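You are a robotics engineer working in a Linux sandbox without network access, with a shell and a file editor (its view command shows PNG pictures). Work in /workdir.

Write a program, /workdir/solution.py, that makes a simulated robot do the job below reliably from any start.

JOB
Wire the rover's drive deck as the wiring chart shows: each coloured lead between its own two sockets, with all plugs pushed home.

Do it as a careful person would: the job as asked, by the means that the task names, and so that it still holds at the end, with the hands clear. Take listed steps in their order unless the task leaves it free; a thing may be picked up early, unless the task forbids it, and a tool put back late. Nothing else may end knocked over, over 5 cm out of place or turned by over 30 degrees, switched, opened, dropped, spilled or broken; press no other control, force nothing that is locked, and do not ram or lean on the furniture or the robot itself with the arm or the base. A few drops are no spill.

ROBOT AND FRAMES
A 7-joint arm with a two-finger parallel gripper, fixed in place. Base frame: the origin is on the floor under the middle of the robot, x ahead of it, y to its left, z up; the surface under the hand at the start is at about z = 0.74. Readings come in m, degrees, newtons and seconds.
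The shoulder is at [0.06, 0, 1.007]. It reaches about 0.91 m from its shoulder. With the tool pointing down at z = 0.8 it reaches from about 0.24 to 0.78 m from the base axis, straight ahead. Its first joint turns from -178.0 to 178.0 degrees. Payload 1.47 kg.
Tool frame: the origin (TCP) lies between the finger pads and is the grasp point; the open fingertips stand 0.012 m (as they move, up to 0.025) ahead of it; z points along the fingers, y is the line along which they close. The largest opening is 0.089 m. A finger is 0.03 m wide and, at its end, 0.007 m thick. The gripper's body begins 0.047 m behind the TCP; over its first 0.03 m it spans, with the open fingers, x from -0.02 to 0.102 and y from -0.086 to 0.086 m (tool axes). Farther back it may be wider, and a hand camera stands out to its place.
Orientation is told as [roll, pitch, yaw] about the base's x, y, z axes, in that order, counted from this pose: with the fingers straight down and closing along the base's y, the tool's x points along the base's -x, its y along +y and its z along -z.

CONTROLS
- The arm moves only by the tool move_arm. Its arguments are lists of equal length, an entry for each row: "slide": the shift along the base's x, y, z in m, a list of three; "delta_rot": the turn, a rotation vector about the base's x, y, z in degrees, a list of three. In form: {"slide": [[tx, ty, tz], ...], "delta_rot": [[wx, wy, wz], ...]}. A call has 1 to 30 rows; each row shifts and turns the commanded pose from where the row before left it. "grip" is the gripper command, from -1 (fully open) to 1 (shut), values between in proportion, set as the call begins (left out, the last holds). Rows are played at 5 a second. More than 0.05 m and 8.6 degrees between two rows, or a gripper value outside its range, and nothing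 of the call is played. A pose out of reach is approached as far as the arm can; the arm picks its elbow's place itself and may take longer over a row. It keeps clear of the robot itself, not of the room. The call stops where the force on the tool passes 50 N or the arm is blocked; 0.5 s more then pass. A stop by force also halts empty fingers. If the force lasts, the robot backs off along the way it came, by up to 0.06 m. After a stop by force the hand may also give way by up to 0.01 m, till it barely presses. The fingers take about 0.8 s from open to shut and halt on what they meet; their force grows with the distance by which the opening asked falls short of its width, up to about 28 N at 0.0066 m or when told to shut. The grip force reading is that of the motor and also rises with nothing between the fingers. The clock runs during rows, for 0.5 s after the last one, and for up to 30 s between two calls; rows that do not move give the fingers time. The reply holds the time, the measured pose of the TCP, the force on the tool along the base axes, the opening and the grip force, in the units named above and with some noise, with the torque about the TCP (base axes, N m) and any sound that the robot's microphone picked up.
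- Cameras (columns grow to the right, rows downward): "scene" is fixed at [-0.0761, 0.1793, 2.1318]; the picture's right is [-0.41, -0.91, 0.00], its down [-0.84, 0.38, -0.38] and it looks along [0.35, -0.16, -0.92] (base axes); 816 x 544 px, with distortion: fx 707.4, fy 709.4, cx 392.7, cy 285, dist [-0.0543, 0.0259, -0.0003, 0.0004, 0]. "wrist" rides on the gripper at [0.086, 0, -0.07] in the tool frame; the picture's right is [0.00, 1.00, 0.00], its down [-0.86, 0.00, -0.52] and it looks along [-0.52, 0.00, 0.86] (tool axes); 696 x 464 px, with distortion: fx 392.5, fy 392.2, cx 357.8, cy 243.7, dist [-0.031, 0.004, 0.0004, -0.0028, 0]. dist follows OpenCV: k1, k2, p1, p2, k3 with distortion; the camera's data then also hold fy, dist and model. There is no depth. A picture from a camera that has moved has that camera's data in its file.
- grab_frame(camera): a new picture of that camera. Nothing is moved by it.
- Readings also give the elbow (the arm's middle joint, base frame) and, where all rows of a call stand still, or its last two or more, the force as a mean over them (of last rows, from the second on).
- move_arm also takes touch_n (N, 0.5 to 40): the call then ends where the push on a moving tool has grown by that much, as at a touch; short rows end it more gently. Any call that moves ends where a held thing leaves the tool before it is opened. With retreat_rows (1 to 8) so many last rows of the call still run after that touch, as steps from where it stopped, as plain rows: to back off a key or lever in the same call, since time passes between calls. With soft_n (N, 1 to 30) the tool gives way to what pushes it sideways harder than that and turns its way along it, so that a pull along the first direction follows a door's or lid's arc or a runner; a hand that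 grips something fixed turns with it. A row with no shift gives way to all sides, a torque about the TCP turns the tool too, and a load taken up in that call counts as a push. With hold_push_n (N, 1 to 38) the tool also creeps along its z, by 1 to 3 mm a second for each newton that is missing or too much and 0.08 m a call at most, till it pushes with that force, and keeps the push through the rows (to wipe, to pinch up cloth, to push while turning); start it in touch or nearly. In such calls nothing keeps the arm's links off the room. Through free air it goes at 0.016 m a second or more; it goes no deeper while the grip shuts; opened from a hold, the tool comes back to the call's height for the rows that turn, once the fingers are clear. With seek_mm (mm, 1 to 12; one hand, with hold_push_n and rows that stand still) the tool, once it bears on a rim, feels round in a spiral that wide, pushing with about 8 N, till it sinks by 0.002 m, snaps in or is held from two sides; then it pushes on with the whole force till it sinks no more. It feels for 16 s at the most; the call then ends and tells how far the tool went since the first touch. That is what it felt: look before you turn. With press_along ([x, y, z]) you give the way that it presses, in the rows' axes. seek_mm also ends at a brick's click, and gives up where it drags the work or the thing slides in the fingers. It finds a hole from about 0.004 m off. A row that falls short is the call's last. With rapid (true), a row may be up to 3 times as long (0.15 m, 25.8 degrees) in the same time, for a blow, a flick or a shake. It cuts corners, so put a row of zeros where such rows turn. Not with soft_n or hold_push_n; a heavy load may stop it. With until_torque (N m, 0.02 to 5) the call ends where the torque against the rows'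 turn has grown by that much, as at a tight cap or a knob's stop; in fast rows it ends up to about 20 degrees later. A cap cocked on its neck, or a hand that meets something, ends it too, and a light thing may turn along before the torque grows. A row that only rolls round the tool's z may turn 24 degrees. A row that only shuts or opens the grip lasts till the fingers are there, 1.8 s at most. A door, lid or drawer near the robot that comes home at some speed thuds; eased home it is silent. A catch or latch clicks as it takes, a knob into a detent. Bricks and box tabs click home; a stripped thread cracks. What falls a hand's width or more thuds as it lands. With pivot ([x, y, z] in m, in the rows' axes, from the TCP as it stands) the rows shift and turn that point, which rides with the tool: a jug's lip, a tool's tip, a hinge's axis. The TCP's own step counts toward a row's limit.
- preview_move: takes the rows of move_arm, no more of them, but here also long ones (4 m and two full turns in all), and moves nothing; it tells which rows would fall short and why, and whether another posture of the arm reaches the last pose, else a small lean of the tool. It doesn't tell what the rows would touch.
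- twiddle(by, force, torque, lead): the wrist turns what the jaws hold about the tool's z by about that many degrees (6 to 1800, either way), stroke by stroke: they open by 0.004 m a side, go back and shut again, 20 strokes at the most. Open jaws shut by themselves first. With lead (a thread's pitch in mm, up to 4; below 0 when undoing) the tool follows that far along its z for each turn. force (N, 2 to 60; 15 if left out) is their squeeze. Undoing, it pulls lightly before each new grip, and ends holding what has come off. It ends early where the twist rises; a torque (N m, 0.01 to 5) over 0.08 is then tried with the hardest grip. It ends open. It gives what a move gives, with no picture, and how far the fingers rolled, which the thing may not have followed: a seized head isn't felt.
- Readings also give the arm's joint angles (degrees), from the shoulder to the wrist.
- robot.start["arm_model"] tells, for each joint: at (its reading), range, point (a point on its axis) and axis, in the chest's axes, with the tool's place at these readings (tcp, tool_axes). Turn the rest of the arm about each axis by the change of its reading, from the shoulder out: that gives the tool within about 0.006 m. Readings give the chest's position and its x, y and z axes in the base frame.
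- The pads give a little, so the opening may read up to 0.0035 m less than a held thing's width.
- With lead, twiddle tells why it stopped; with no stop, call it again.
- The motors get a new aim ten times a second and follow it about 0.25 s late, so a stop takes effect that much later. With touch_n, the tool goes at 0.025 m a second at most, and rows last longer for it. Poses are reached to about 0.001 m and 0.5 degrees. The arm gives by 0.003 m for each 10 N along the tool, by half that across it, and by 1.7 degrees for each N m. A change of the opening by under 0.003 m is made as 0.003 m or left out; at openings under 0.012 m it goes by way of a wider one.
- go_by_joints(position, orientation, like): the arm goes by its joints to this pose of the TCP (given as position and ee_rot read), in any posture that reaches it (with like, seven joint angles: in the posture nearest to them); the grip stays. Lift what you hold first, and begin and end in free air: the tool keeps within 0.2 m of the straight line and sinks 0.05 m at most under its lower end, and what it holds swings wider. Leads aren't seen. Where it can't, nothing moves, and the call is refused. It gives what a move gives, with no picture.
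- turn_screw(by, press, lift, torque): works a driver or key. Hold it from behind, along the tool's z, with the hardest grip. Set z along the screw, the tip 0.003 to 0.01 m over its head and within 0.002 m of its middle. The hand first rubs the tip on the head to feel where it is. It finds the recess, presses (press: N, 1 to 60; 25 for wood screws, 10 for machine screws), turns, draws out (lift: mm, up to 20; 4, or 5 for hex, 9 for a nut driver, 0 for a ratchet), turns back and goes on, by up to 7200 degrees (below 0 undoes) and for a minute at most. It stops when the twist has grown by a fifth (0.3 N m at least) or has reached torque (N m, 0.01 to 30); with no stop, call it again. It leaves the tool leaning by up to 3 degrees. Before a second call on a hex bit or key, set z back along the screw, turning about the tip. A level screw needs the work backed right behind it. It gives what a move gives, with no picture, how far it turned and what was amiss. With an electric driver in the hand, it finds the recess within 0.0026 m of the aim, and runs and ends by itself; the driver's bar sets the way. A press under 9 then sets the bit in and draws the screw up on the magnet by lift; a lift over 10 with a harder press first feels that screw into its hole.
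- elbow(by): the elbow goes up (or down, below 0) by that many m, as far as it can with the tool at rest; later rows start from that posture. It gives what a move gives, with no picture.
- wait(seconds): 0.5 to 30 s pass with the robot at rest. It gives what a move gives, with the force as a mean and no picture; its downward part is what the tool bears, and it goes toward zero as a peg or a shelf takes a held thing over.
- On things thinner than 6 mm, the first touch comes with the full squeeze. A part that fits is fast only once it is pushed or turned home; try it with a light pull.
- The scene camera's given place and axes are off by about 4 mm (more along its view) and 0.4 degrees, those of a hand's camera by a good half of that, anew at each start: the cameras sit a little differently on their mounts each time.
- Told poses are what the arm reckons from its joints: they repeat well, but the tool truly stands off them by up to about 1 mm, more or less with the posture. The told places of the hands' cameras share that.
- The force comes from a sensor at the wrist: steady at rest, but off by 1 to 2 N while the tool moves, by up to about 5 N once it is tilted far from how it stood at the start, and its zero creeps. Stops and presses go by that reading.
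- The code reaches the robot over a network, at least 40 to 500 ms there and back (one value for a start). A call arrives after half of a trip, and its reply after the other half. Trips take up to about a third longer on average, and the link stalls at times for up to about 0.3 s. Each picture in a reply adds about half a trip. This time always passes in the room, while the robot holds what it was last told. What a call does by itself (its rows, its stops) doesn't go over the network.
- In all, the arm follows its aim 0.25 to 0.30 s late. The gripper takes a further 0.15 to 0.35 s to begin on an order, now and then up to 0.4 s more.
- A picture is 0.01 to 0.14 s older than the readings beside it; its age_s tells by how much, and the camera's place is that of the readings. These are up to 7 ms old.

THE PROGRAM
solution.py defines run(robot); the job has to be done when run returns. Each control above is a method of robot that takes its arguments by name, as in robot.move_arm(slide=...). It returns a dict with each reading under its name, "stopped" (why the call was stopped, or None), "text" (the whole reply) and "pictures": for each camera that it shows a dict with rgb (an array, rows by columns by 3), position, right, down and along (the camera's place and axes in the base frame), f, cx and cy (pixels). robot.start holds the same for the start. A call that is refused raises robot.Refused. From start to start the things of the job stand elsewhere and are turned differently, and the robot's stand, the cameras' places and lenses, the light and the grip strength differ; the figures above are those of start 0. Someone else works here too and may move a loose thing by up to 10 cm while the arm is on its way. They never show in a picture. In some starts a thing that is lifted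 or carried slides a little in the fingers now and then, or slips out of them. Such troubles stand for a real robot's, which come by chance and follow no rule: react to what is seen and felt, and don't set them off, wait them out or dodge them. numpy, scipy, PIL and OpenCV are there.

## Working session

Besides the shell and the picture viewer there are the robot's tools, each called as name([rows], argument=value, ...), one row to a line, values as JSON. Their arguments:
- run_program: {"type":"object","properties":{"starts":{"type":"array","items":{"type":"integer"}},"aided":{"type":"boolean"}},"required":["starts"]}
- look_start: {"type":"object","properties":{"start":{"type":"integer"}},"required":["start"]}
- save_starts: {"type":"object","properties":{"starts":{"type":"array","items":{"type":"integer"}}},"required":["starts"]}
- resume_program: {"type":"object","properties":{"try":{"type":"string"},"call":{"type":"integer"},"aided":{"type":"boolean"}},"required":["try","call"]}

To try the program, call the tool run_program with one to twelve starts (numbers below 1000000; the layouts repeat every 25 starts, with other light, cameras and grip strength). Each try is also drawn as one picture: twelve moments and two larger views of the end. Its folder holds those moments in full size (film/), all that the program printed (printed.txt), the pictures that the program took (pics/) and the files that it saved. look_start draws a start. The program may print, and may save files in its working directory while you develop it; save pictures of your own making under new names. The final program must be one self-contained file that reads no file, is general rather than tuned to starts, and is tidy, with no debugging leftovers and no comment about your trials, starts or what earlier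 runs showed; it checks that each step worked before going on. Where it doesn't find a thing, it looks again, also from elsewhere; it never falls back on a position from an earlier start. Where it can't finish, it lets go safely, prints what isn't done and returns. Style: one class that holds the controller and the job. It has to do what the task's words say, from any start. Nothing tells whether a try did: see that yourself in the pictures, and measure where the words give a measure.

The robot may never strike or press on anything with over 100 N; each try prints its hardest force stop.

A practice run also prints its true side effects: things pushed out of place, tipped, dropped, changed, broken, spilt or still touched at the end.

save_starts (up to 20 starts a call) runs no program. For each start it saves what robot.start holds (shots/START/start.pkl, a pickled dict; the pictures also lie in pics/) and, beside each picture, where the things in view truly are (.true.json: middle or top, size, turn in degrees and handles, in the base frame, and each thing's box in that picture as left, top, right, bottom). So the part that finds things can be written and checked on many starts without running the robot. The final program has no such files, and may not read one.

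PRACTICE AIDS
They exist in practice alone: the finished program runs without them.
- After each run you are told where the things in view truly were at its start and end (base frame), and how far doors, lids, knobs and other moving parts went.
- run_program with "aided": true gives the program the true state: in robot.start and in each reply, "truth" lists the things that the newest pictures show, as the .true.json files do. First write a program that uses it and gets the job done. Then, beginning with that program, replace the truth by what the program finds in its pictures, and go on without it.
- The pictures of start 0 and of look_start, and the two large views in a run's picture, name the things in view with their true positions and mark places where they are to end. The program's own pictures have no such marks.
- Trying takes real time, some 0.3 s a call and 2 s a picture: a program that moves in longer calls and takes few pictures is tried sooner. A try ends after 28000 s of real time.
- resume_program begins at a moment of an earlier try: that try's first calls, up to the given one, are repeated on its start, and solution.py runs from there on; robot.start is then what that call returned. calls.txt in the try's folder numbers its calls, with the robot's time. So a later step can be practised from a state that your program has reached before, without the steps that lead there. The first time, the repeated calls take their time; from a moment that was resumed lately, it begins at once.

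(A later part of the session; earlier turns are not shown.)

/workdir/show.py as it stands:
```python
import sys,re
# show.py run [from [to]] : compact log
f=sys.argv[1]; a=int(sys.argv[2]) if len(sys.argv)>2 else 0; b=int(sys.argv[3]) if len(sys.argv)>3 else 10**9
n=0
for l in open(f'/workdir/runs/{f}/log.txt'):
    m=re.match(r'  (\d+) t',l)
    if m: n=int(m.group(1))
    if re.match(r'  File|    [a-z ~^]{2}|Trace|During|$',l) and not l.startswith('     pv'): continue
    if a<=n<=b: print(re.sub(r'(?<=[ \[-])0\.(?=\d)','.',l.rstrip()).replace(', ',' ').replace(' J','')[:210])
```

run_program(starts=[1,2,3,5,6,8,14,16], aided=true)

```text
start 1: the program ran to its end; ended at 811 s after 917 calls; force stops 0; side effects: none; picture: runs/021_start1/film.png
truly, at the start (base frame, m): red lead middle [0.45, 0.234, 0.744]; red plug middle [0.313, 0.231, 0.748], turned -89.0 degrees; red plug middle [0.586, 0.237, 0.748], turned -89.0 degrees; yellow lead middle [0.458, -0.448, 0.744]; yellow plug middle [0.593, -0.469, 0.748], turned -99.0 degrees; blue lead middle [0.391, 0.277, 0.744]; blue plug middle [0.254, 0.272, 0.748], turned -88.0 degrees; blue plug middle [0.528, 0.281, 0.748], turned -88.0 degrees; white lead middle [0.457, 0.127, 0.744]; white plug middle [0.322, 0.152, 0.748], turned -100.0 degrees; white plug middle [0.592, 0.109, 0.748], turned -93.0 degrees; green lead middle [0.387, -0.327, 0.744]; green plug middle [0.521, -0.354, 0.748], turned -102.0 degrees; orange lead middle [0.368, 0.121, 0.744]; orange plug middle [0.231, 0.111, 0.748], turned -88.0 degrees; orange plug middle [0.501, 0.145, 0.748], turned -74.0 degrees
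truly, at the end (base frame, m): red lead middle [0.42, 0.019, 0.855]; red plug middle [0.405, 0.055, 0.786], turned -173.0 degrees; red plug middle [0.415, -0.036, 0.786], turned 175.0 degrees; yellow lead middle [0.443, -0.074, 0.851]; yellow plug middle [0.415, -0.083, 0.786], turned 3.0 degrees; yellow plug middle [0.483, -0.112, 0.786], turned -105.0 degrees; blue lead middle [0.366, -0.191, 0.849]; blue plug middle [0.415, -0.13, 0.787], turned 174.0 degrees; blue plug middle [0.307, -0.222, 0.786], turned 138.0 degrees; white lead middle [0.45, -0.198, 0.862]; white plug middle [0.415, -0.177, 0.787], turned 138.0 degrees; white plug middle [0.482, -0.222, 0.787], turned -177.0 degrees; green lead middle [0.433, -0.011, 0.858]; green plug middle [0.482, -0.002, 0.787], turned 117.0 degrees; green plug middle [0.375, -0.036, 0.787], turned 144.0 degrees; orange lead middle [0.327, -0.046, 0.856]
16 {'snap': 16, 'pop': 0}

start 2: the program ran to its end; ended at 1158 s after 676 calls; force stops 7, the hardest at 80 N; side effects: none; picture: runs/021_start2/film.png
truly, at the start (base frame, m): red lead middle [0.469, 0.252, 0.744]; red plug middle [0.334, 0.275, 0.748], turned -100.0 degrees; red plug middle [0.603, 0.229, 0.748], turned -100.0 degrees; yellow lead middle [0.522, -0.328, 0.744]; yellow plug middle [0.386, -0.314, 0.748], turned -96.0 degrees; yellow plug middle [0.658, -0.341, 0.748], turned -96.0 degrees; blue lead middle [0.414, 0.332, 0.744]; blue plug middle [0.282, 0.365, 0.748], turned -104.0 degrees; blue plug middle [0.547, 0.298, 0.748], turned -104.0 degrees; white lead middle [0.436, 0.128, 0.744]; white plug middle [0.3, 0.147, 0.748], turned -98.0 degrees; white plug middle [0.571, 0.11, 0.748], turned -98.0 degrees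; green lead middle [0.362, -0.309, 0.744]; green plug middle [0.225, -0.314, 0.748], turned -88.0 degrees; green plug middle [0.498, -0.305, 0.748], turned -88.0 degrees; orange lead middle [0.37, 0.197, 0.744]
truly, at the end (base frame, m): red lead middle [0.412, 0.021, 0.836]; red plug middle [0.415, -0.036, 0.786], turned -4.0 degrees; red plug middle [0.405, 0.055, 0.786], turned 7.0 degrees; yellow lead middle [0.44, -0.074, 0.849]; yellow plug middle [0.483, -0.112, 0.786], turned 76.0 degrees; yellow plug middle [0.415, -0.083, 0.786], turned -177.0 degrees; blue lead middle [0.384, -0.185, 0.844]; blue plug middle [0.415, -0.129, 0.787], turned 175.0 degrees; blue plug middle [0.308, -0.222, 0.787], turned 138.0 degrees; white lead middle [0.439, -0.221, 0.853]; white plug middle [0.415, -0.176, 0.787], turned 140.0 degrees; white plug middle [0.483, -0.222, 0.786], turned -116.0 degrees; green lead middle [0.438, 0.008, 0.835]; green plug middle [0.375, -0.036, 0.787], turned -36.0 degrees; green plug middle [0.484, -0.002, 0.787], turned -151.0 degrees; orange lead middle [0.323, -0.051, 0.852]
16 {'snap': 19, 'pop': 3}

start 3: the program ran to its end; ended at 805 s after 459 calls; force stops 0; side effects: none; picture: runs/021_start3/film.png
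truly, at the start (base frame, m): red lead middle [0.518, 0.17, 0.744]; red plug middle [0.382, 0.173, 0.748], turned -91.0 degrees; red plug middle [0.655, 0.167, 0.748], turned -91.0 degrees; yellow lead middle [0.487, -0.501, 0.744]; yellow plug middle [0.351, -0.485, 0.748], turned -97.0 degrees; yellow plug middle [0.623, -0.517, 0.748], turned -97.0 degrees; blue lead middle [0.525, 0.222, 0.744]; blue plug middle [0.389, 0.224, 0.748], turned -91.0 degrees; blue plug middle [0.662, 0.224, 0.748], turned -89.0 degrees; white lead middle [0.431, 0.105, 0.744]; white plug middle [0.294, 0.098, 0.748], turned -87.0 degrees; white plug middle [0.567, 0.113, 0.748], turned -87.0 degrees; green lead middle [0.405, -0.397, 0.744]; green plug middle [0.269, -0.397, 0.748], turned -90.0 degrees; green plug middle [0.542, -0.397, 0.748], turned -90.0 degrees; orange lead middle [0.434, 0.188, 0.744]
truly, at the end (base frame, m): red lead middle [0.454, -0.025, 0.855]; red plug middle [0.465, -0.086, 0.786], turned 5.0 degrees; red plug middle [0.455, 0.005, 0.787], turned -1.0 degrees; yellow lead middle [0.493, -0.122, 0.849]; yellow plug middle [0.533, -0.162, 0.786], turned 41.0 degrees; yellow plug middle [0.465, -0.133, 0.786], turned 178.0 degrees; blue lead middle [0.416, -0.24, 0.85]; blue plug middle [0.465, -0.18, 0.786], turned 171.0 degrees; blue plug middle [0.357, -0.272, 0.786], turned 138.0 degrees; white lead middle [0.504, -0.237, 0.859]; white plug middle [0.465, -0.226, 0.787], turned 153.0 degrees; white plug middle [0.532, -0.272, 0.787], turned 179.0 degrees; green lead middle [0.484, -0.049, 0.851]; green plug middle [0.533, -0.052, 0.787], turned 22.0 degrees; green plug middle [0.425, -0.086, 0.786], turned 138.0 degrees; orange lead middle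 [0.386, -0.091, 0.858]
16 {'snap': 16, 'pop': 0}

start 5: the program ran to its end; ended at 1264 s after 700 calls; force stops 5, the hardest at 66 N; side effects: none; picture: runs/021_start5/film.png
truly, at the start (base frame, m): red lead middle [0.478, 0.344, 0.744]; red plug middle [0.341, 0.35, 0.748], turned -93.0 degrees; red plug middle [0.614, 0.338, 0.748], turned -93.0 degrees; yellow lead middle [0.469, -0.349, 0.744]; yellow plug middle [0.332, -0.354, 0.748], turned -88.0 degrees; yellow plug middle [0.605, -0.345, 0.748], turned -88.0 degrees; blue lead middle [0.49, 0.455, 0.744]; blue plug middle [0.355, 0.435, 0.748], turned -82.0 degrees; blue plug middle [0.626, 0.474, 0.748], turned -82.0 degrees; white lead middle [0.503, 0.22, 0.744]; white plug middle [0.367, 0.209, 0.748], turned -85.0 degrees; white plug middle [0.639, 0.232, 0.748], turned -85.0 degrees; green lead middle [0.562, -0.25, 0.744]; green plug middle [0.43, -0.212, 0.748], turned -106.0 degrees; green plug middle [0.694, -0.287, 0.748], turned -103.0 degrees; orange lead middle [0.568, 0.248, 0.744]
truly, at the end (base frame, m): red lead middle [0.516, 0.122, 0.854]; red plug middle [0.505, 0.155, 0.786], turned -178.0 degrees; red plug middle [0.515, 0.064, 0.786], turned 174.0 degrees; yellow lead middle [0.538, 0.031, 0.847]; yellow plug middle [0.582, -0.011, 0.787], turned 43.0 degrees; yellow plug middle [0.515, 0.017, 0.786], turned -175.0 degrees; blue lead middle [0.474, -0.097, 0.838]; blue plug middle [0.407, -0.122, 0.786], turned -49.0 degrees; blue plug middle [0.515, -0.03, 0.786], turned -6.0 degrees; white lead middle [0.538, -0.119, 0.855]; white plug middle [0.583, -0.122, 0.786], turned 33.0 degrees; white plug middle [0.515, -0.077, 0.786],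 turned -40.0 degrees; green lead middle [0.538, 0.098, 0.85]; green plug middle [0.583, 0.098, 0.786], turned 55.0 degrees; green plug middle [0.475, 0.063, 0.787], turned 145.0 degrees; orange lead middle [0.437, 0.059, 0.858]
The purple lead is not in socket RM: the plug is out of reach.
15 {'snap': 20, 'pop': 5}

start 6: the program ran to its end; ended at 870 s after 506 calls; force stops 0; side effects: none; picture: runs/021_start6/film.png
truly, at the start (base frame, m): red lead middle [0.493, 0.299, 0.744]; red plug middle [0.357, 0.294, 0.748], turned -88.0 degrees; red plug middle [0.63, 0.305, 0.748], turned -88.0 degrees; yellow lead middle [0.551, -0.409, 0.744]; yellow plug middle [0.417, -0.436, 0.748], turned -79.0 degrees; yellow plug middle [0.685, -0.382, 0.748], turned -79.0 degrees; blue lead middle [0.6, 0.33, 0.744]; blue plug middle [0.466, 0.355, 0.748], turned -101.0 degrees; blue plug middle [0.735, 0.305, 0.748], turned -101.0 degrees; white lead middle [0.554, 0.185, 0.744]; white plug middle [0.418, 0.181, 0.748], turned -85.0 degrees; white plug middle [0.691, 0.179, 0.748], turned -94.0 degrees; green lead middle [0.51, -0.266, 0.744]; green plug middle [0.647, -0.262, 0.748], turned -88.0 degrees; orange lead middle [0.469, 0.221, 0.744]; orange plug middle [0.338, 0.185, 0.748], turned -71.0 degrees
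truly, at the end (base frame, m): red lead middle [0.512, 0.074, 0.856]; red plug middle [0.505, 0.105, 0.786], turned -169.0 degrees; red plug middle [0.515, 0.014, 0.786], turned -175.0 degrees; yellow lead middle [0.543, -0.02, 0.847]; yellow plug middle [0.583, -0.062, 0.786], turned 39.0 degrees; yellow plug middle [0.515, -0.033, 0.786], turned 177.0 degrees; blue lead middle [0.473, -0.141, 0.848]; blue plug middle [0.515, -0.08, 0.787], turned -131.0 degrees; blue plug middle [0.407, -0.172, 0.786], turned 139.0 degrees; white lead middle [0.548, -0.151, 0.862]; white plug middle [0.514, -0.127, 0.787], turned 156.0 degrees; white plug middle [0.582, -0.172, 0.787], turned -167.0 degrees; green lead middle [0.51, 0.04, 0.847]; green plug middle [0.475, 0.014, 0.786], turned 92.0 degrees; green plug middle [0.583, 0.048, 0.786], turned -41.0 degrees; orange lead middle [0.434, 0.023, 0.85]
16 {'snap': 17, 'pop': 1}

start 8: the program ran to its end; ended at 787 s after 467 calls; force stops 0; side effects: none; picture: runs/021_start8/film.png
truly, at the start (base frame, m): red lead middle [0.516, 0.308, 0.744]; red plug middle [0.38, 0.301, 0.748], turned -87.0 degrees; red plug middle [0.653, 0.314, 0.748], turned -87.0 degrees; yellow lead middle [0.598, -0.418, 0.744]; yellow plug middle [0.461, -0.419, 0.748], turned -89.0 degrees; yellow plug middle [0.735, -0.416, 0.748], turned -89.0 degrees; blue lead middle [0.471, 0.381, 0.744]; blue plug middle [0.336, 0.367, 0.748], turned -84.0 degrees; blue plug middle [0.607, 0.396, 0.748], turned -84.0 degrees; white lead middle [0.507, 0.182, 0.744]; white plug middle [0.371, 0.193, 0.748], turned -94.0 degrees; white plug middle [0.643, 0.172, 0.748], turned -94.0 degrees; green lead middle [0.572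, -0.261, 0.744]; green plug middle [0.435, -0.262, 0.748], turned -89.0 degrees; green plug middle [0.708, -0.259, 0.748], turned -89.0 degrees; orange lead middle [0.472, 0.252, 0.744]
truly, at the end (base frame, m): red lead middle [0.519, 0.069, 0.856]; red plug middle [0.515, 0.014, 0.786], turned -11.0 degrees; red plug middle [0.505, 0.105, 0.786], turned 13.0 degrees; yellow lead middle [0.544, -0.021, 0.848]; yellow plug middle [0.583, -0.062, 0.787], turned 39.0 degrees; yellow plug middle [0.515, -0.033, 0.786], turned 177.0 degrees; blue lead middle [0.466, -0.144, 0.845]; blue plug middle [0.407, -0.172, 0.786], turned -130.0 degrees; blue plug middle [0.515, -0.08, 0.786], turned -11.0 degrees; white lead middle [0.545, -0.167, 0.857]; white plug middle [0.583, -0.172, 0.786], turned 15.0 degrees; white plug middle [0.515, -0.127, 0.786], turned -31.0 degrees; green lead middle [0.536, 0.046, 0.854]; green plug middle [0.583, 0.048, 0.786], turned 51.0 degrees; green plug middle [0.475, 0.014, 0.786], turned 138.0 degrees; orange lead middle [0.443, 0.023, 0.854]
16 {'snap': 16, 'pop': 0}

start 14: the program ran to its end; ended at 952 s after 610 calls; force stops 0; side effects: none; picture: runs/021_start14/film.png
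truly, at the start (base frame, m): red lead middle [0.379, 0.349, 0.744]; red plug middle [0.244, 0.366, 0.748], turned -97.0 degrees; red plug middle [0.515, 0.332, 0.748], turned -97.0 degrees; yellow lead middle [0.474, -0.379, 0.744]; yellow plug middle [0.337, -0.387, 0.748], turned -87.0 degrees; yellow plug middle [0.61, -0.373, 0.748], turned -89.0 degrees; blue lead middle [0.356, 0.397, 0.744]; blue plug middle [0.219, 0.401, 0.748], turned -92.0 degrees; blue plug middle [0.492, 0.392, 0.748], turned -92.0 degrees; white lead middle [0.367, 0.246, 0.744]; white plug middle [0.23, 0.25, 0.748], turned -91.0 degrees; white plug middle [0.503, 0.243, 0.748], turned -91.0 degrees; green lead middle [0.429, -0.21, 0.744]; green plug middle [0.293, -0.225, 0.748], turned -84.0 degrees; green plug middle [0.565, -0.195, 0.748], turned -84.0 degrees; orange lead middle [0.484, 0.312, 0.744]
truly, at the end (base frame, m): red lead middle [0.422, 0.117, 0.856]; red plug middle [0.415, 0.064, 0.787], turned -8.0 degrees; red plug middle [0.405, 0.154, 0.787], turned 12.0 degrees; yellow lead middle [0.442, 0.03, 0.847]; yellow plug middle [0.483, -0.012, 0.786], turned 29.0 degrees; yellow plug middle [0.415, 0.017, 0.786], turned -177.0 degrees; blue lead middle [0.366, -0.084, 0.852]; blue plug middle [0.307, -0.122, 0.786], turned -41.0 degrees; blue plug middle [0.415, -0.03, 0.786], turned -6.0 degrees; white lead middle [0.439, -0.121, 0.854]; white plug middle [0.483, -0.122, 0.786], turned 46.0 degrees; white plug middle [0.415, -0.077, 0.786], turned -44.0 degrees; green lead middle [0.435, 0.085, 0.857]; green plug middle [0.483, 0.097, 0.787], turned 147.0 degrees; green plug middle [0.375, 0.064, 0.786], turned 147.0 degrees; orange lead middle [0.338,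 0.068, 0.856]
16 {'snap': 16, 'pop': 0}

start 16: the program ran to its end; ended at 813 s after 435 calls; force stops 0; side effects: none; picture: runs/021_start16/film.png
truly, at the start (base frame, m): red lead middle [0.479, 0.304, 0.744]; red plug middle [0.342, 0.301, 0.748], turned -89.0 degrees; red plug middle [0.616, 0.306, 0.748], turned -89.0 degrees; yellow lead middle [0.536, -0.401, 0.744]; yellow plug middle [0.4, -0.409, 0.748], turned -87.0 degrees; yellow plug middle [0.673, -0.395, 0.748], turned -87.0 degrees; blue lead middle [0.453, 0.399, 0.744]; blue plug middle [0.318, 0.42, 0.748], turned -99.0 degrees; blue plug middle [0.588, 0.377, 0.748], turned -99.0 degrees; white lead middle [0.428, 0.161, 0.744]; white plug middle [0.3, 0.121, 0.748], turned -63.0 degrees; white plug middle [0.561, 0.186, 0.748], turned -76.0 degrees; green lead middle [0.451, -0.262, 0.744]; green plug middle [0.314, -0.257, 0.748], turned -92.0 degrees; green plug middle [0.588, -0.267, 0.748], turned -92.0 degrees; orange lead middle [0.502, 0.243, 0.744]
truly, at the end (base frame, m): red lead middle [0.458, 0.07, 0.859]; red plug middle [0.455, 0.105, 0.787], turned 179.0 degrees; red plug middle [0.465, 0.014, 0.787], turned -177.0 degrees; yellow lead middle [0.493, -0.023, 0.851]; yellow plug middle [0.465, -0.033, 0.786], turned 11.0 degrees; yellow plug middle [0.533, -0.062, 0.786], turned -141.0 degrees; blue lead middle [0.424, -0.142, 0.846]; blue plug middle [0.465, -0.08, 0.786], turned -133.0 degrees; blue plug middle [0.357, -0.172, 0.787], turned 136.0 degrees; white lead middle [0.51, -0.153, 0.859]; white plug middle [0.534, -0.173, 0.787], turned -37.0 degrees; white plug middle [0.465, -0.127, 0.786], turned -33.0 degrees; green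 lead middle [0.485, 0.035, 0.857]; green plug middle [0.533, 0.048, 0.786], turned 141.0 degrees; green plug middle [0.425, 0.014, 0.786], turned 139.0 degrees; orange lead middle [0.39, 0.02, 0.855]
16 {'snap': 16, 'pop': 0}
```

```bash
cd /workdir && python3 sumup.py 021
```

```text
== 021_start1 t 811
red c18 >1 snap | pin c45 >8 snap | whi c71 >4 snap | gre c97 >5 rock_home snap(c120) | blu c124 >3 snap | ora c150 !!bring_first:socket is out of reach(c165,p32) | ora c165 !!bring_first:socket is out of reach(c165,p32) | ora c165 put_back >6 snap(c639) | yel c643 >2 snap | pur c669 >7 sw13 rock_home snap(c695) | pur c699 >RM snap | yel c723 >LM snap | ora c747 >RR snap | blu c771 >RF snap | gre c795 >LR snap(c815) | whi c820 >LF snap short(c850) touch(c852) touch(c854) touch(c855) touch(c856) touch(c858) touch(c860) | pin c862 >RADIO snap | red c886 >BATTERY snap check_seats
== 021_start14 t 952
red c18 >1 snap(c43) | pin c47 >8 snap | whi c73 >4 feel_tip touch(c106) rock_home snap(c114) | gre c118 >5 snap | blu c144 >3 snap | ora c170 touch(c182) !!take:fingers did not close on the plug(c184,p33) | ora c184 touch(c197) !!take:fingers did not close on the plug(c199,p36) | ora c199 touch(c212) !!take:fingers did not close on the plug(c214,p39) | ora c214 touch(c227) !!take:fingers did not close on the plug(c229,p42) | ora c229 touch(c242) !!take:fingers did not close on the plug(c244,p45) | ora c244 touch(c257) !!take:fingers did not close on the plug(c259,p48) | yel c259 >2 snap | pur c286 >7 sw14 feel_tip snap | pur c328 >RM snap | yel c353 >LM snap | ora c377 !!take:plug is out of reach(c382,p67) | ora c382 !!take:fingers did not close on the plug(c398,p70) | ora c398 !!take:plug is out of reach(c404,p72) | ora c404 touch(c418) !!take:fingers did not close on the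 plug(c420,p75) | ora c420 !!take:plug is out of reach(c426,p77) | ora c426 >6 sw14 rock_home snap(c454) | ora c459 >RR snap | blu c483 >RF snap | gre c507 >LR snap | whi c531 >LF snap | pin c555 >RADIO snap | red c579 >BATTERY snap(c599) check_seats
== 021_start16 t 812
red c18 >1 rock_home snap(c43) | pin c47 >8 snap | whi c74 >4 snap | gre c100 >5 snap | blu c126 >3 snap | ora c152 >6 snap | yel c178 >2 sw18 rock_home snap(c204) | pur c208 >7 sw14 snap(c233) | pur c237 >RM snap | yel c261 >LM snap | ora c285 >RR snap | blu c309 >RF snap | gre c333 >LR snap | whi c357 >LF snap | pin c381 >RADIO snap | red c405 >BATTERY snap check_seats
== 021_start2 t 1158
red c18 >1 snap | pin c46 >8 snap | whi c73 >4 snap | gre c99 >5 snap | blu c125 >3 snap | ora c151 >6 feel_tip rock_home snap(c187) | yel c191 >2 snap | pur c217 >7 sw14 feel_tip rock_home snap(c256) | pur c260 >RM snap touch(c283) touch(c285) touch(c287) touch(c289) touch(c290) touch(c291) touch(c293) STOP(c295) STOP(c296) | yel c296 touch(c297) touch(c298) touch(c299) touch(c300) touch(c301) touch(c302) touch(c303) touch(c304) touch(c305) touch(c306) touch(c307) touch(c308) STOP(c309) STOP(c310) touch(c313) touch(c314) touch(c315) touch(c316) touch(c317) touch(c318) touch(c319) touch(c320) touch(c321) touch(c322) touch(c323) touch(c324) STOP(c325) STOP(c326) pop(c327) >LM snap check_seats | ora c358 >RR snap | blu c383 >RF snap | gre c407 touch(c418) !!take:fingers did not close on the plug(c420,p68) | gre c420 touch(c433) !!take:fingers did not close on the plug(c435,p71) | gre c435 unplug pop(c441) >5 snap | gre c455 >LR sw14 rock_home snap(c478) | whi c483 >LF snap | pin c507 >RADIO snap | red c531 >BATTERY snap check_seats | pur c561 !!take:plug is out of reach(c570,p95) | pur c570 !!take:plug is out of reach(c585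,p101) | pur c585 unplug pop(c591) >7 feel_tip rock_home snap(c618) touch(c622) touch(c623) touch(c624) touch(c625) touch(c626) touch(c627) touch(c628) touch(c629) touch(c630) touch(c631) | pur c633 !!take:plug is out of reach(c637,p105) | pur c637 >RM sw14 STOP(c661) rock_home snap(c664) check_seats
== 021_start3 t 805
red c18 >1 snap | pin c46 >8 snap | whi c72 >4 snap | gre c98 >5 snap | blu c124 >3 snap | ora c150 >6 snap | yel c176 >2 snap | pur c202 >7 sw14 rock_home snap(c228) | pur c232 >RM snap | yel c256 >LM snap | ora c280 >RR snap | blu c304 >RF feel_tip snap | gre c340 >LR snap | whi c364 >LF sw13 snap touch(c393) touch(c395) touch(c397) touch(c398) touch(c399) touch(c401) touch(c403) | pin c405 >RADIO snap | red c429 >BATTERY snap check_seats
== 021_start5 t 1264
red c18 >1 snap | pin c45 >8 snap | whi c71 touch(c84) !!take:fingers did not close on the plug(c86,p20) | whi c86 >4 snap | gre c113 >5 snap | blu c139 >3 snap | ora c165 >6 snap | yel c190 >2 snap | pur c216 >7 sw14 rock_home snap(c244) | pur c248 >RM snap touch(c271) touch(c273) touch(c275) touch(c277) touch(c278) touch(c279) touch(c281) STOP(c283) STOP(c284) | yel c284 touch(c285) touch(c286) touch(c287) touch(c288) touch(c289) touch(c290) touch(c291) touch(c292) touch(c293) touch(c295) touch(c296) STOP(c297) STOP(c298) pop(c299) touch(c301) touch(c303) touch(c304) touch(c305) >LM snap(c330) check_seats | ora c340 >RR snap | blu c365 >RF snap | gre c389 >LR snap | whi c413 >LF snap | pin c437 >RADIO snap | red c461 >BATTERY snap check_seats | pur c490 !!take:plug is out of reach(c499,p88) | pur c499 !!take:plug is out of reach(c510,p92) | pur c510 unplug pop(c516) >7 rock_home snap(c526) touch(c530) | pur c533 >RM rock_home snap(c558) touch(c562) touch(c563) touch(c564) touch(c565) touch(c566)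 touch(c567) touch(c568) touch(c569) pop(c570) check_seats check_seats | pur c582 !!take:plug is not where it was(c593,p110) | pur c593 !!take:plug is not where it was(c605,p115) | pur c605 unplug pop(c612) >7 rock_home snap(c622) | pur c627 !!take:plug is out of reach(c637,p121) | pur c637 !!take:plug is out of reach(c649,p126) | pur c649 unplug pop(c655) >7 rock_home snap(c665) | pur c670 !!take:plug is out of reach(c680,p132) | pur c680 !!take:plug is out of reach(c692,p137) check_seats
== 021_start6 t 870
red c18 >1 snap | pin c45 >8 rock_home snap(c69) | whi c73 >4 sw14 snap(c102) | gre c106 >5 snap | blu c132 >3 sw14 snap(c160) | ora c164 >6 snap | yel c190 >2 snap | pur c216 >7 sw14 snap | pur c246 >RM snap | yel c270 >LM snap | ora c294 >RR snap | blu c318 >RF snap | gre c342 touch(c353) !!take:fingers did not close on the plug(c355,p61) | gre c355 touch(c367) !!take:fingers did not close on the plug(c369,p64) | gre c369 unplug pop(c375) >5 snap | gre c389 >LR snap | whi c413 >LF sw14 rock_home snap(c436) touch(c440) touch(c442) touch(c444) touch(c446) touch(c448) touch(c450) | pin c452 >RADIO snap | red c476 >BATTERY snap check_seats
== 021_start8 t 787
red c18 >1 snap | pin c46 >8 sw13 rock_home snap(c73) | whi c77 >4 snap | gre c103 >5 snap | blu c129 >3 snap | ora c155 >6 snap | yel c181 >2 snap | pur c207 >7 sw13 rock_home snap(c233) | pur c237 >RM snap | yel c261 >LM snap | ora c285 >RR rock_home snap(c309) | blu c314 >RF snap | gre c338 !!take:fingers did not close on the plug(c351,p60) | gre c351 >LR feel_tip snap | whi c388 >LF snap(c408) | pin c413 >RADIO snap | red c437 >BATTERY snap check_seats
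```

```bash
cd /workdir && ls -l --time-style=full-iso runs/021_start*/log.txt runs/021_start*/q001.png | awk '{print $7,$9}' | cut -c1-8,19-; python3 show.py 021_start2 273 300 | cut -c1-150; python3 show.py 021_start1 833 862 | cut -c1-150
```

```text
00:01:30 runs/021_start1/log.txt
23:24:44 runs/021_start1/q001.png
00:02:54 runs/021_start14/log.txt
23:25:02 runs/021_start14/q001.png
23:55:17 runs/021_start16/log.txt
23:25:03 runs/021_start16/q001.png
00:18:43 runs/021_start2/log.txt
23:24:44 runs/021_start2/q001.png
23:58:20 runs/021_start3/log.txt
23:25:03 runs/021_start3/q001.png
00:21:18 runs/021_start5/log.txt
23:24:41 runs/021_start5/q001.png
00:01:03 runs/021_start6/log.txt
23:25:05 runs/021_start6/q001.png
23:56:42 runs/021_start8/log.txt
23:24:44 runs/021_start8/q001.png
  273 t466 mo2  [.2844 -.3143 .8115] [-121.5 50.1] F [.6 -.6 -.8] M [.0 .1 -.1] .016 28.0
bring_second [RM 7] call 273
  275 t469 mo14  [.2969 -.1226 .8618] [-129.0 -26.2] F [.3 1.2 .5] M [-.18 .07 -.01] .016 27.4 [-20 -34 -27 166 16 47 75]
plug_in [RM] call 275
   pic 48 believed [-6.1  0.  26.7] a30 off-vertical 4
set_in [[.3075 -.1115 .7726] -129.0 -26.2] call 276
  277 t470 mo2  [.2982 -.1242 .8349] [-128.9 -25.7] F [.5 .9 .2] M [-.14 .09 .01] .016 28.2
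  278 t472 mo2 touc=6 [.2977 -.1235 .8200] [-128.8 -26.2] F [.3 .8 .3] M [-.13 .06 .0] .016 28.0
  279 t479 mo3 hold=28 seek=6 soft=1 [.2948 -.1277 .8046] [-128.1 -35.1] F [-.4 .8 1.9] M [-.14 .02 .0] .016 27.6  the tool went since the first touch
 set_in -> True
  280 t480 mo4 hold=2 soft=1 [.2949 -.1278 .8045] [-128.1 -35.2] F [-.7 1.4 3.7] M [-.09 .03 .01] .016 28.0
  281 t481 mo1 grip=0.4151 [.2949 -.1278 .8046] [-128.1 -34.7] F [.0 .9 .8] M [-.16 .05 -.02] .0259 .0
  282 t483 mo3  [.2947 -.1273 .8395] [-128.1 -34.7] F [.4 .8 .3] M [-.12 .07 .01] .0259 .0
disentangle [] call 282
  283 t485 mo4 touc=4 [.2948 -.1271 .8849] [-128.2 -34.7] F [.6 .9 -.4] M [-.12 .1 .02] .0259 .0  stopped in row 2: the force on the tool changed by a
  284 t488 mo3 touc=4 [.3198 -.0962 .8695] [-128.2 -34.7] F [-.1 1.0 .3] M [-.15 .02 -.03] .0259 .1
  285 t490 mo3 touc=4 [.3200 -.0961 .8924] [-128.2 -34.7] F [.5 .6 -1.7] M [-.13 .11 -.02] .0259 .1  stopped in row 1: the force on the tool changed b
  286 t493 mo3 touc=4 [.3442 -.0648 .8774] [-128.2 -34.7] F [-.1 -.2 -1.1] M [-.12 .1 -.04] .0259 .2
  287 t494 mo3 touc=4 [.3438 -.0652 .8818] [-128.3 -34.7] F [-.1 -.5 -2.2] M [-.11 .13 -.05] .0259 .1  stopped in row 1: the force on the tool changed
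  288 t498 mo3 touc=4 [.3754 -.0897 .8670] [-128.2 -34.7] F [-1.0 1.2 -.4] M [-.17 .03 -.03] .0256 .1
  289 t499 mo3 touc=4 [.3748 -.0897 .8769] [-128.2 -34.8] F [-1.9 1.1 -1.6] M [-.19 .05 -.04] .0256 .0  stopped in row 1: the force on the tool change
  290 t503 mo4 touc=4 [.3174 -.0434 .8614] [-128.1 -34.8] F [.4 -.5 -1.0] M [-.08 .04 -.05] .0259 .4  stopped in row 4: the force on the tool changed 
  291 t505 mo3 touc=4 [.3175 -.0445 .8657] [-128.3 -34.8] F [1.2 -1.6 -2.7] M [-.02 .12 -.03] .0264 1.7  stopped in row 1: the force on the tool chang
  292 t508 mo4 touc=4 [.2801 -.0901 .8507] [-128.2 -34.8] F [1.1 .9 -.2] M [-.1 .08 .02] .0259 .7
  293 t510 mo3 touc=4 [.2805 -.0897 .8569] [-128.1 -34.8] F [1.8 1.0 -1.2] M [-.11 .11 .02] .0259 .4  stopped in row 1: the force on the tool changed 
  294 t514 mo4 touc=4 [.3293 -.0277 .8421] [-128.3 -34.9] F [-.3 -1.7 -1.8] M [.02 .04 -.03] .0259 .4
  295 t518 mo30  [.3242 -.0343 .8606] [-129.6 -36.5] F [-.3 -3.0 -5.1] M [.08 .06 -.08] .0264 1.0 [-11 -37 -23 172 34 45 75] stopped in row 10: the fo
  296 t520 mo6  [.3189 -.0402 .8674] [-130.7 -37.0] F [.9 -4.1 -7.9] M [.16 .21 -.07] .0336 1.2  stopped in row 3: the force on the tool passed its li
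wire_end [yellow] call 296
take [yellow] call 296
disentangle [] call 296
  297 t521 mo3 touc=4 [.3195 -.0414 .8665] [-130.5 -37.0] F [.5 -1.7 -3.7] M [.02 .14 -.03] .0333 .4  stopped in row 1: the force on the tool changed 
  298 t523 mo3 touc=4 [.3330 -.0247 .8514] [-130.5 -36.8] F [-.2 -1.4 -1.2] M [-.07 .09 -.08] .0333 .4  stopped in row 2: the force on the tool change
  299 t524 mo3 touc=4 [.3326 -.0249 .8536] [-130.6 -36.9] F [-.4 -2.4 -2.7] M [-.02 .09 -.11] .0333 1.0  stopped in row 1: the force on the tool chang
  300 t526 mo3 touc=4 [.3414 -.0158 .8379] [-130.6 -36.8] F [-.6 -1.3 -.6] M [-.07 .06 -.06] .0333 .3  stopped in row 2: the force on the tool changed
  833 t668 mo2  [.4303 -.3572 .8147] [-46.0 45.2] F [-2.2 .0 2.5] M [.17 -.01 .15] .016 28.2
bring_second [LF 4] call 833
     pv would fall short: row 4 5 6 7 (row 4: joint 6 at its end (1 is at the shoulder); short by .042 m and 14.0 degrees; another posture of the arm 
     pv would fall short: row 4 5 6 7 8 (row 4: joint 6 at its end (1 is at the shoulder); short by .006 m and 2.0 degrees; another posture of the arm
     pv would fall short: row 4 5 6 7 (row 4: joint 6 at its end (1 is at the shoulder); short by .039 m and 15.0 degrees; another posture of the arm 
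     pv would fall short: row 4 5 6 7 8 (row 4: joint 6 7 at its end (1 is at the shoulder); short by .005 m and 2.0 degrees; another posture of the a
     pv would fall short: row 5 6 8 (row 5: joint 6 at its end (1 is at the shoulder); short by .03 m and 13.0 degrees; another posture of the arm rea
     pv would fall short: row 5 6 7 8 9 (row 5: joint 6 7 at its end (1 is at the shoulder); short by .018 m and 10.0 degrees; another posture of the 
     pv would fall short: row 5 6 7 8 9 (row 5: joint 6 7 at its end (1 is at the shoulder); short by .024 m and 14.0 degrees; another posture of the 
  842 t673 mo15  [.4828 -.2376 .8601] [-87.6 -26.0] F [-.7 .4 .8] M [-.13 -.09 -.03] .016 28.3 [123 -65 -131 55 160 -86 -114]
plug_in [LF] call 842
   pic 68 believed [-6.1  0.  25.8] a30 off-vertical 4 | true [-7.5  .1 24.9] off-vertical 4 at [.482 -.22 .841]
set_in [[.4822 -.2215 .7722] -87.6 -26.0] call 843
  844 t674 mo2  [.4827 -.2363 .8335] [-87.6 -26.0] F [-.3 .2 .6] M [-.08 -.05 .0] .016 27.5
  845 t676 mo2 touc=6 [.4830 -.2364 .8184] [-87.6 -26.0] F [-.6 .1 .7] M [-.07 -.1 -.03] .016 27.9
  846 t683 mo3 hold=28 seek=6 soft=1 [.4836 -.2405 .8040] [-87.5 -30.6] F [.0 -.2 1.4] M [.04 -.04 -.03] .016 27.9  the tool went since the first touc
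 set_in -> True
  847 t684 mo4 hold=2 soft=1 [.4836 -.2405 .8040] [-87.6 -30.5] F [-.2 .4 3.6] M [-.05 -.07 -.04] .016 27.6
  848 t686 mo1 grip=0.4151 [.4837 -.2406 .8029] [-87.5 -30.1] F [-.4 .2 1.0] M [-.1 -.06 -.01] .026 .1
  849 t687 mo3  [.4840 -.2407 .8380] [-87.6 -29.9] F [-.9 .3 .8] M [-.1 -.11 -.04] .026 .0
disentangle [] call 849
  850 t690 mo4 touc=4 [.4844 -.2412 .8972] [-87.6 -30.0] F [-.8 .2 .8] M [-.08 -.11 -.05] .026 .1  out of reach approached as far as the arm can: row 
  851 t693 mo3 touc=4 [.4821 -.2007 .8815] [-87.5 -30.1] F [-.6 .3 .7] M [-.1 -.09 -.03] .026 .1
  852 t694 mo3 touc=4 [.4827 -.2008 .8936] [-87.5 -30.1] F [-.7 -.6 .6] M [.0 -.1 -.03] .026 .0  stopped in row 1: the force on the tool changed by as
  853 t697 mo3 touc=4 [.4803 -.1612 .8779] [-87.5 -30.1] F [-.5 -.7 -.6] M [-.08 -.08 .01] .026 .5
  854 t698 mo3 touc=4 [.4799 -.1615 .8816] [-87.5 -30.1] F [-1.0 -.8 -1.8] M [-.08 -.13 .0] .026 .1  stopped in row 1: the force on the tool changed b
  855 t702 mo3 touc=4 [.5158 -.1593 .8658] [-87.5 -30.1] F [-2.2 -.6 -1.1] M [-.07 -.13 -.01] .0265 .9  stopped in row 3: the force on the tool change
  856 t703 mo3 touc=4 [.5147 -.1599 .8684] [-87.6 -30.1] F [-2.8 -.8 -2.0] M [-.06 -.17 .0] .0265 1.2  stopped in row 1: the force on the tool changed
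  857 t707 mo4 touc=4 [.4360 -.1629 .8539] [-87.5 -30.1] F [.2 .2 .7] M [-.1 -.06 .0] .026 .0
  858 t709 mo3 touc=4 [.4363 -.1625 .8746] [-87.5 -30.1] F [.1 .0 .5] M [-.11 -.06 -.01] .026 .1  stopped in row 1: the force on the tool changed by a
  859 t713 mo4 touc=4 [.4384 -.2227 .8593] [-87.5 -30.1] F [-.5 .8 .3] M [-.08 -.08 -.03] .026 .1
  860 t715 mo3 touc=4 [.4381 -.2225 .8923] [-87.5 -30.1] F [-.3 .9 -.7] M [-.05 -.05 -.01] .026 .0  stopped in row 2: the force on the tool changed by
  861 t720 mo4 touc=4 [.4353 -.1430 .8776] [-87.5 -30.1] F [-.3 .1 .3] M [-.05 -.06 -.02] .026 .5
  862 t726 mo28  [.4353 -.1425 1.0129] [-87.5 -30.0] F [-.6 .6 .5] M [-.11 -.08 -.03] .026 .2 [106 -49 -103 80 162 -89 -94]
wire_end [pink] call 862
take [pink] call 862
```

```bash
cd /workdir && for x in "2 274 330" "5 262 305" "1 834 866" "3 378 408" "6 426 455"; do set -- $x; echo start $1; python3 show.py 021_start$1 $2 $3 | grep "pic " | cut -c1-12 | tr '\n' ' '; echo; done
```

```text
start 2
   pic 48 be    pic 49    pic 50    pic 51 
start 5
   pic 48 be    pic 49 
start 1
   pic 68 be    pic 69    pic 70 
start 3
   pic 66 be    pic 67 
start 6
   pic 73 be    pic 74 
```

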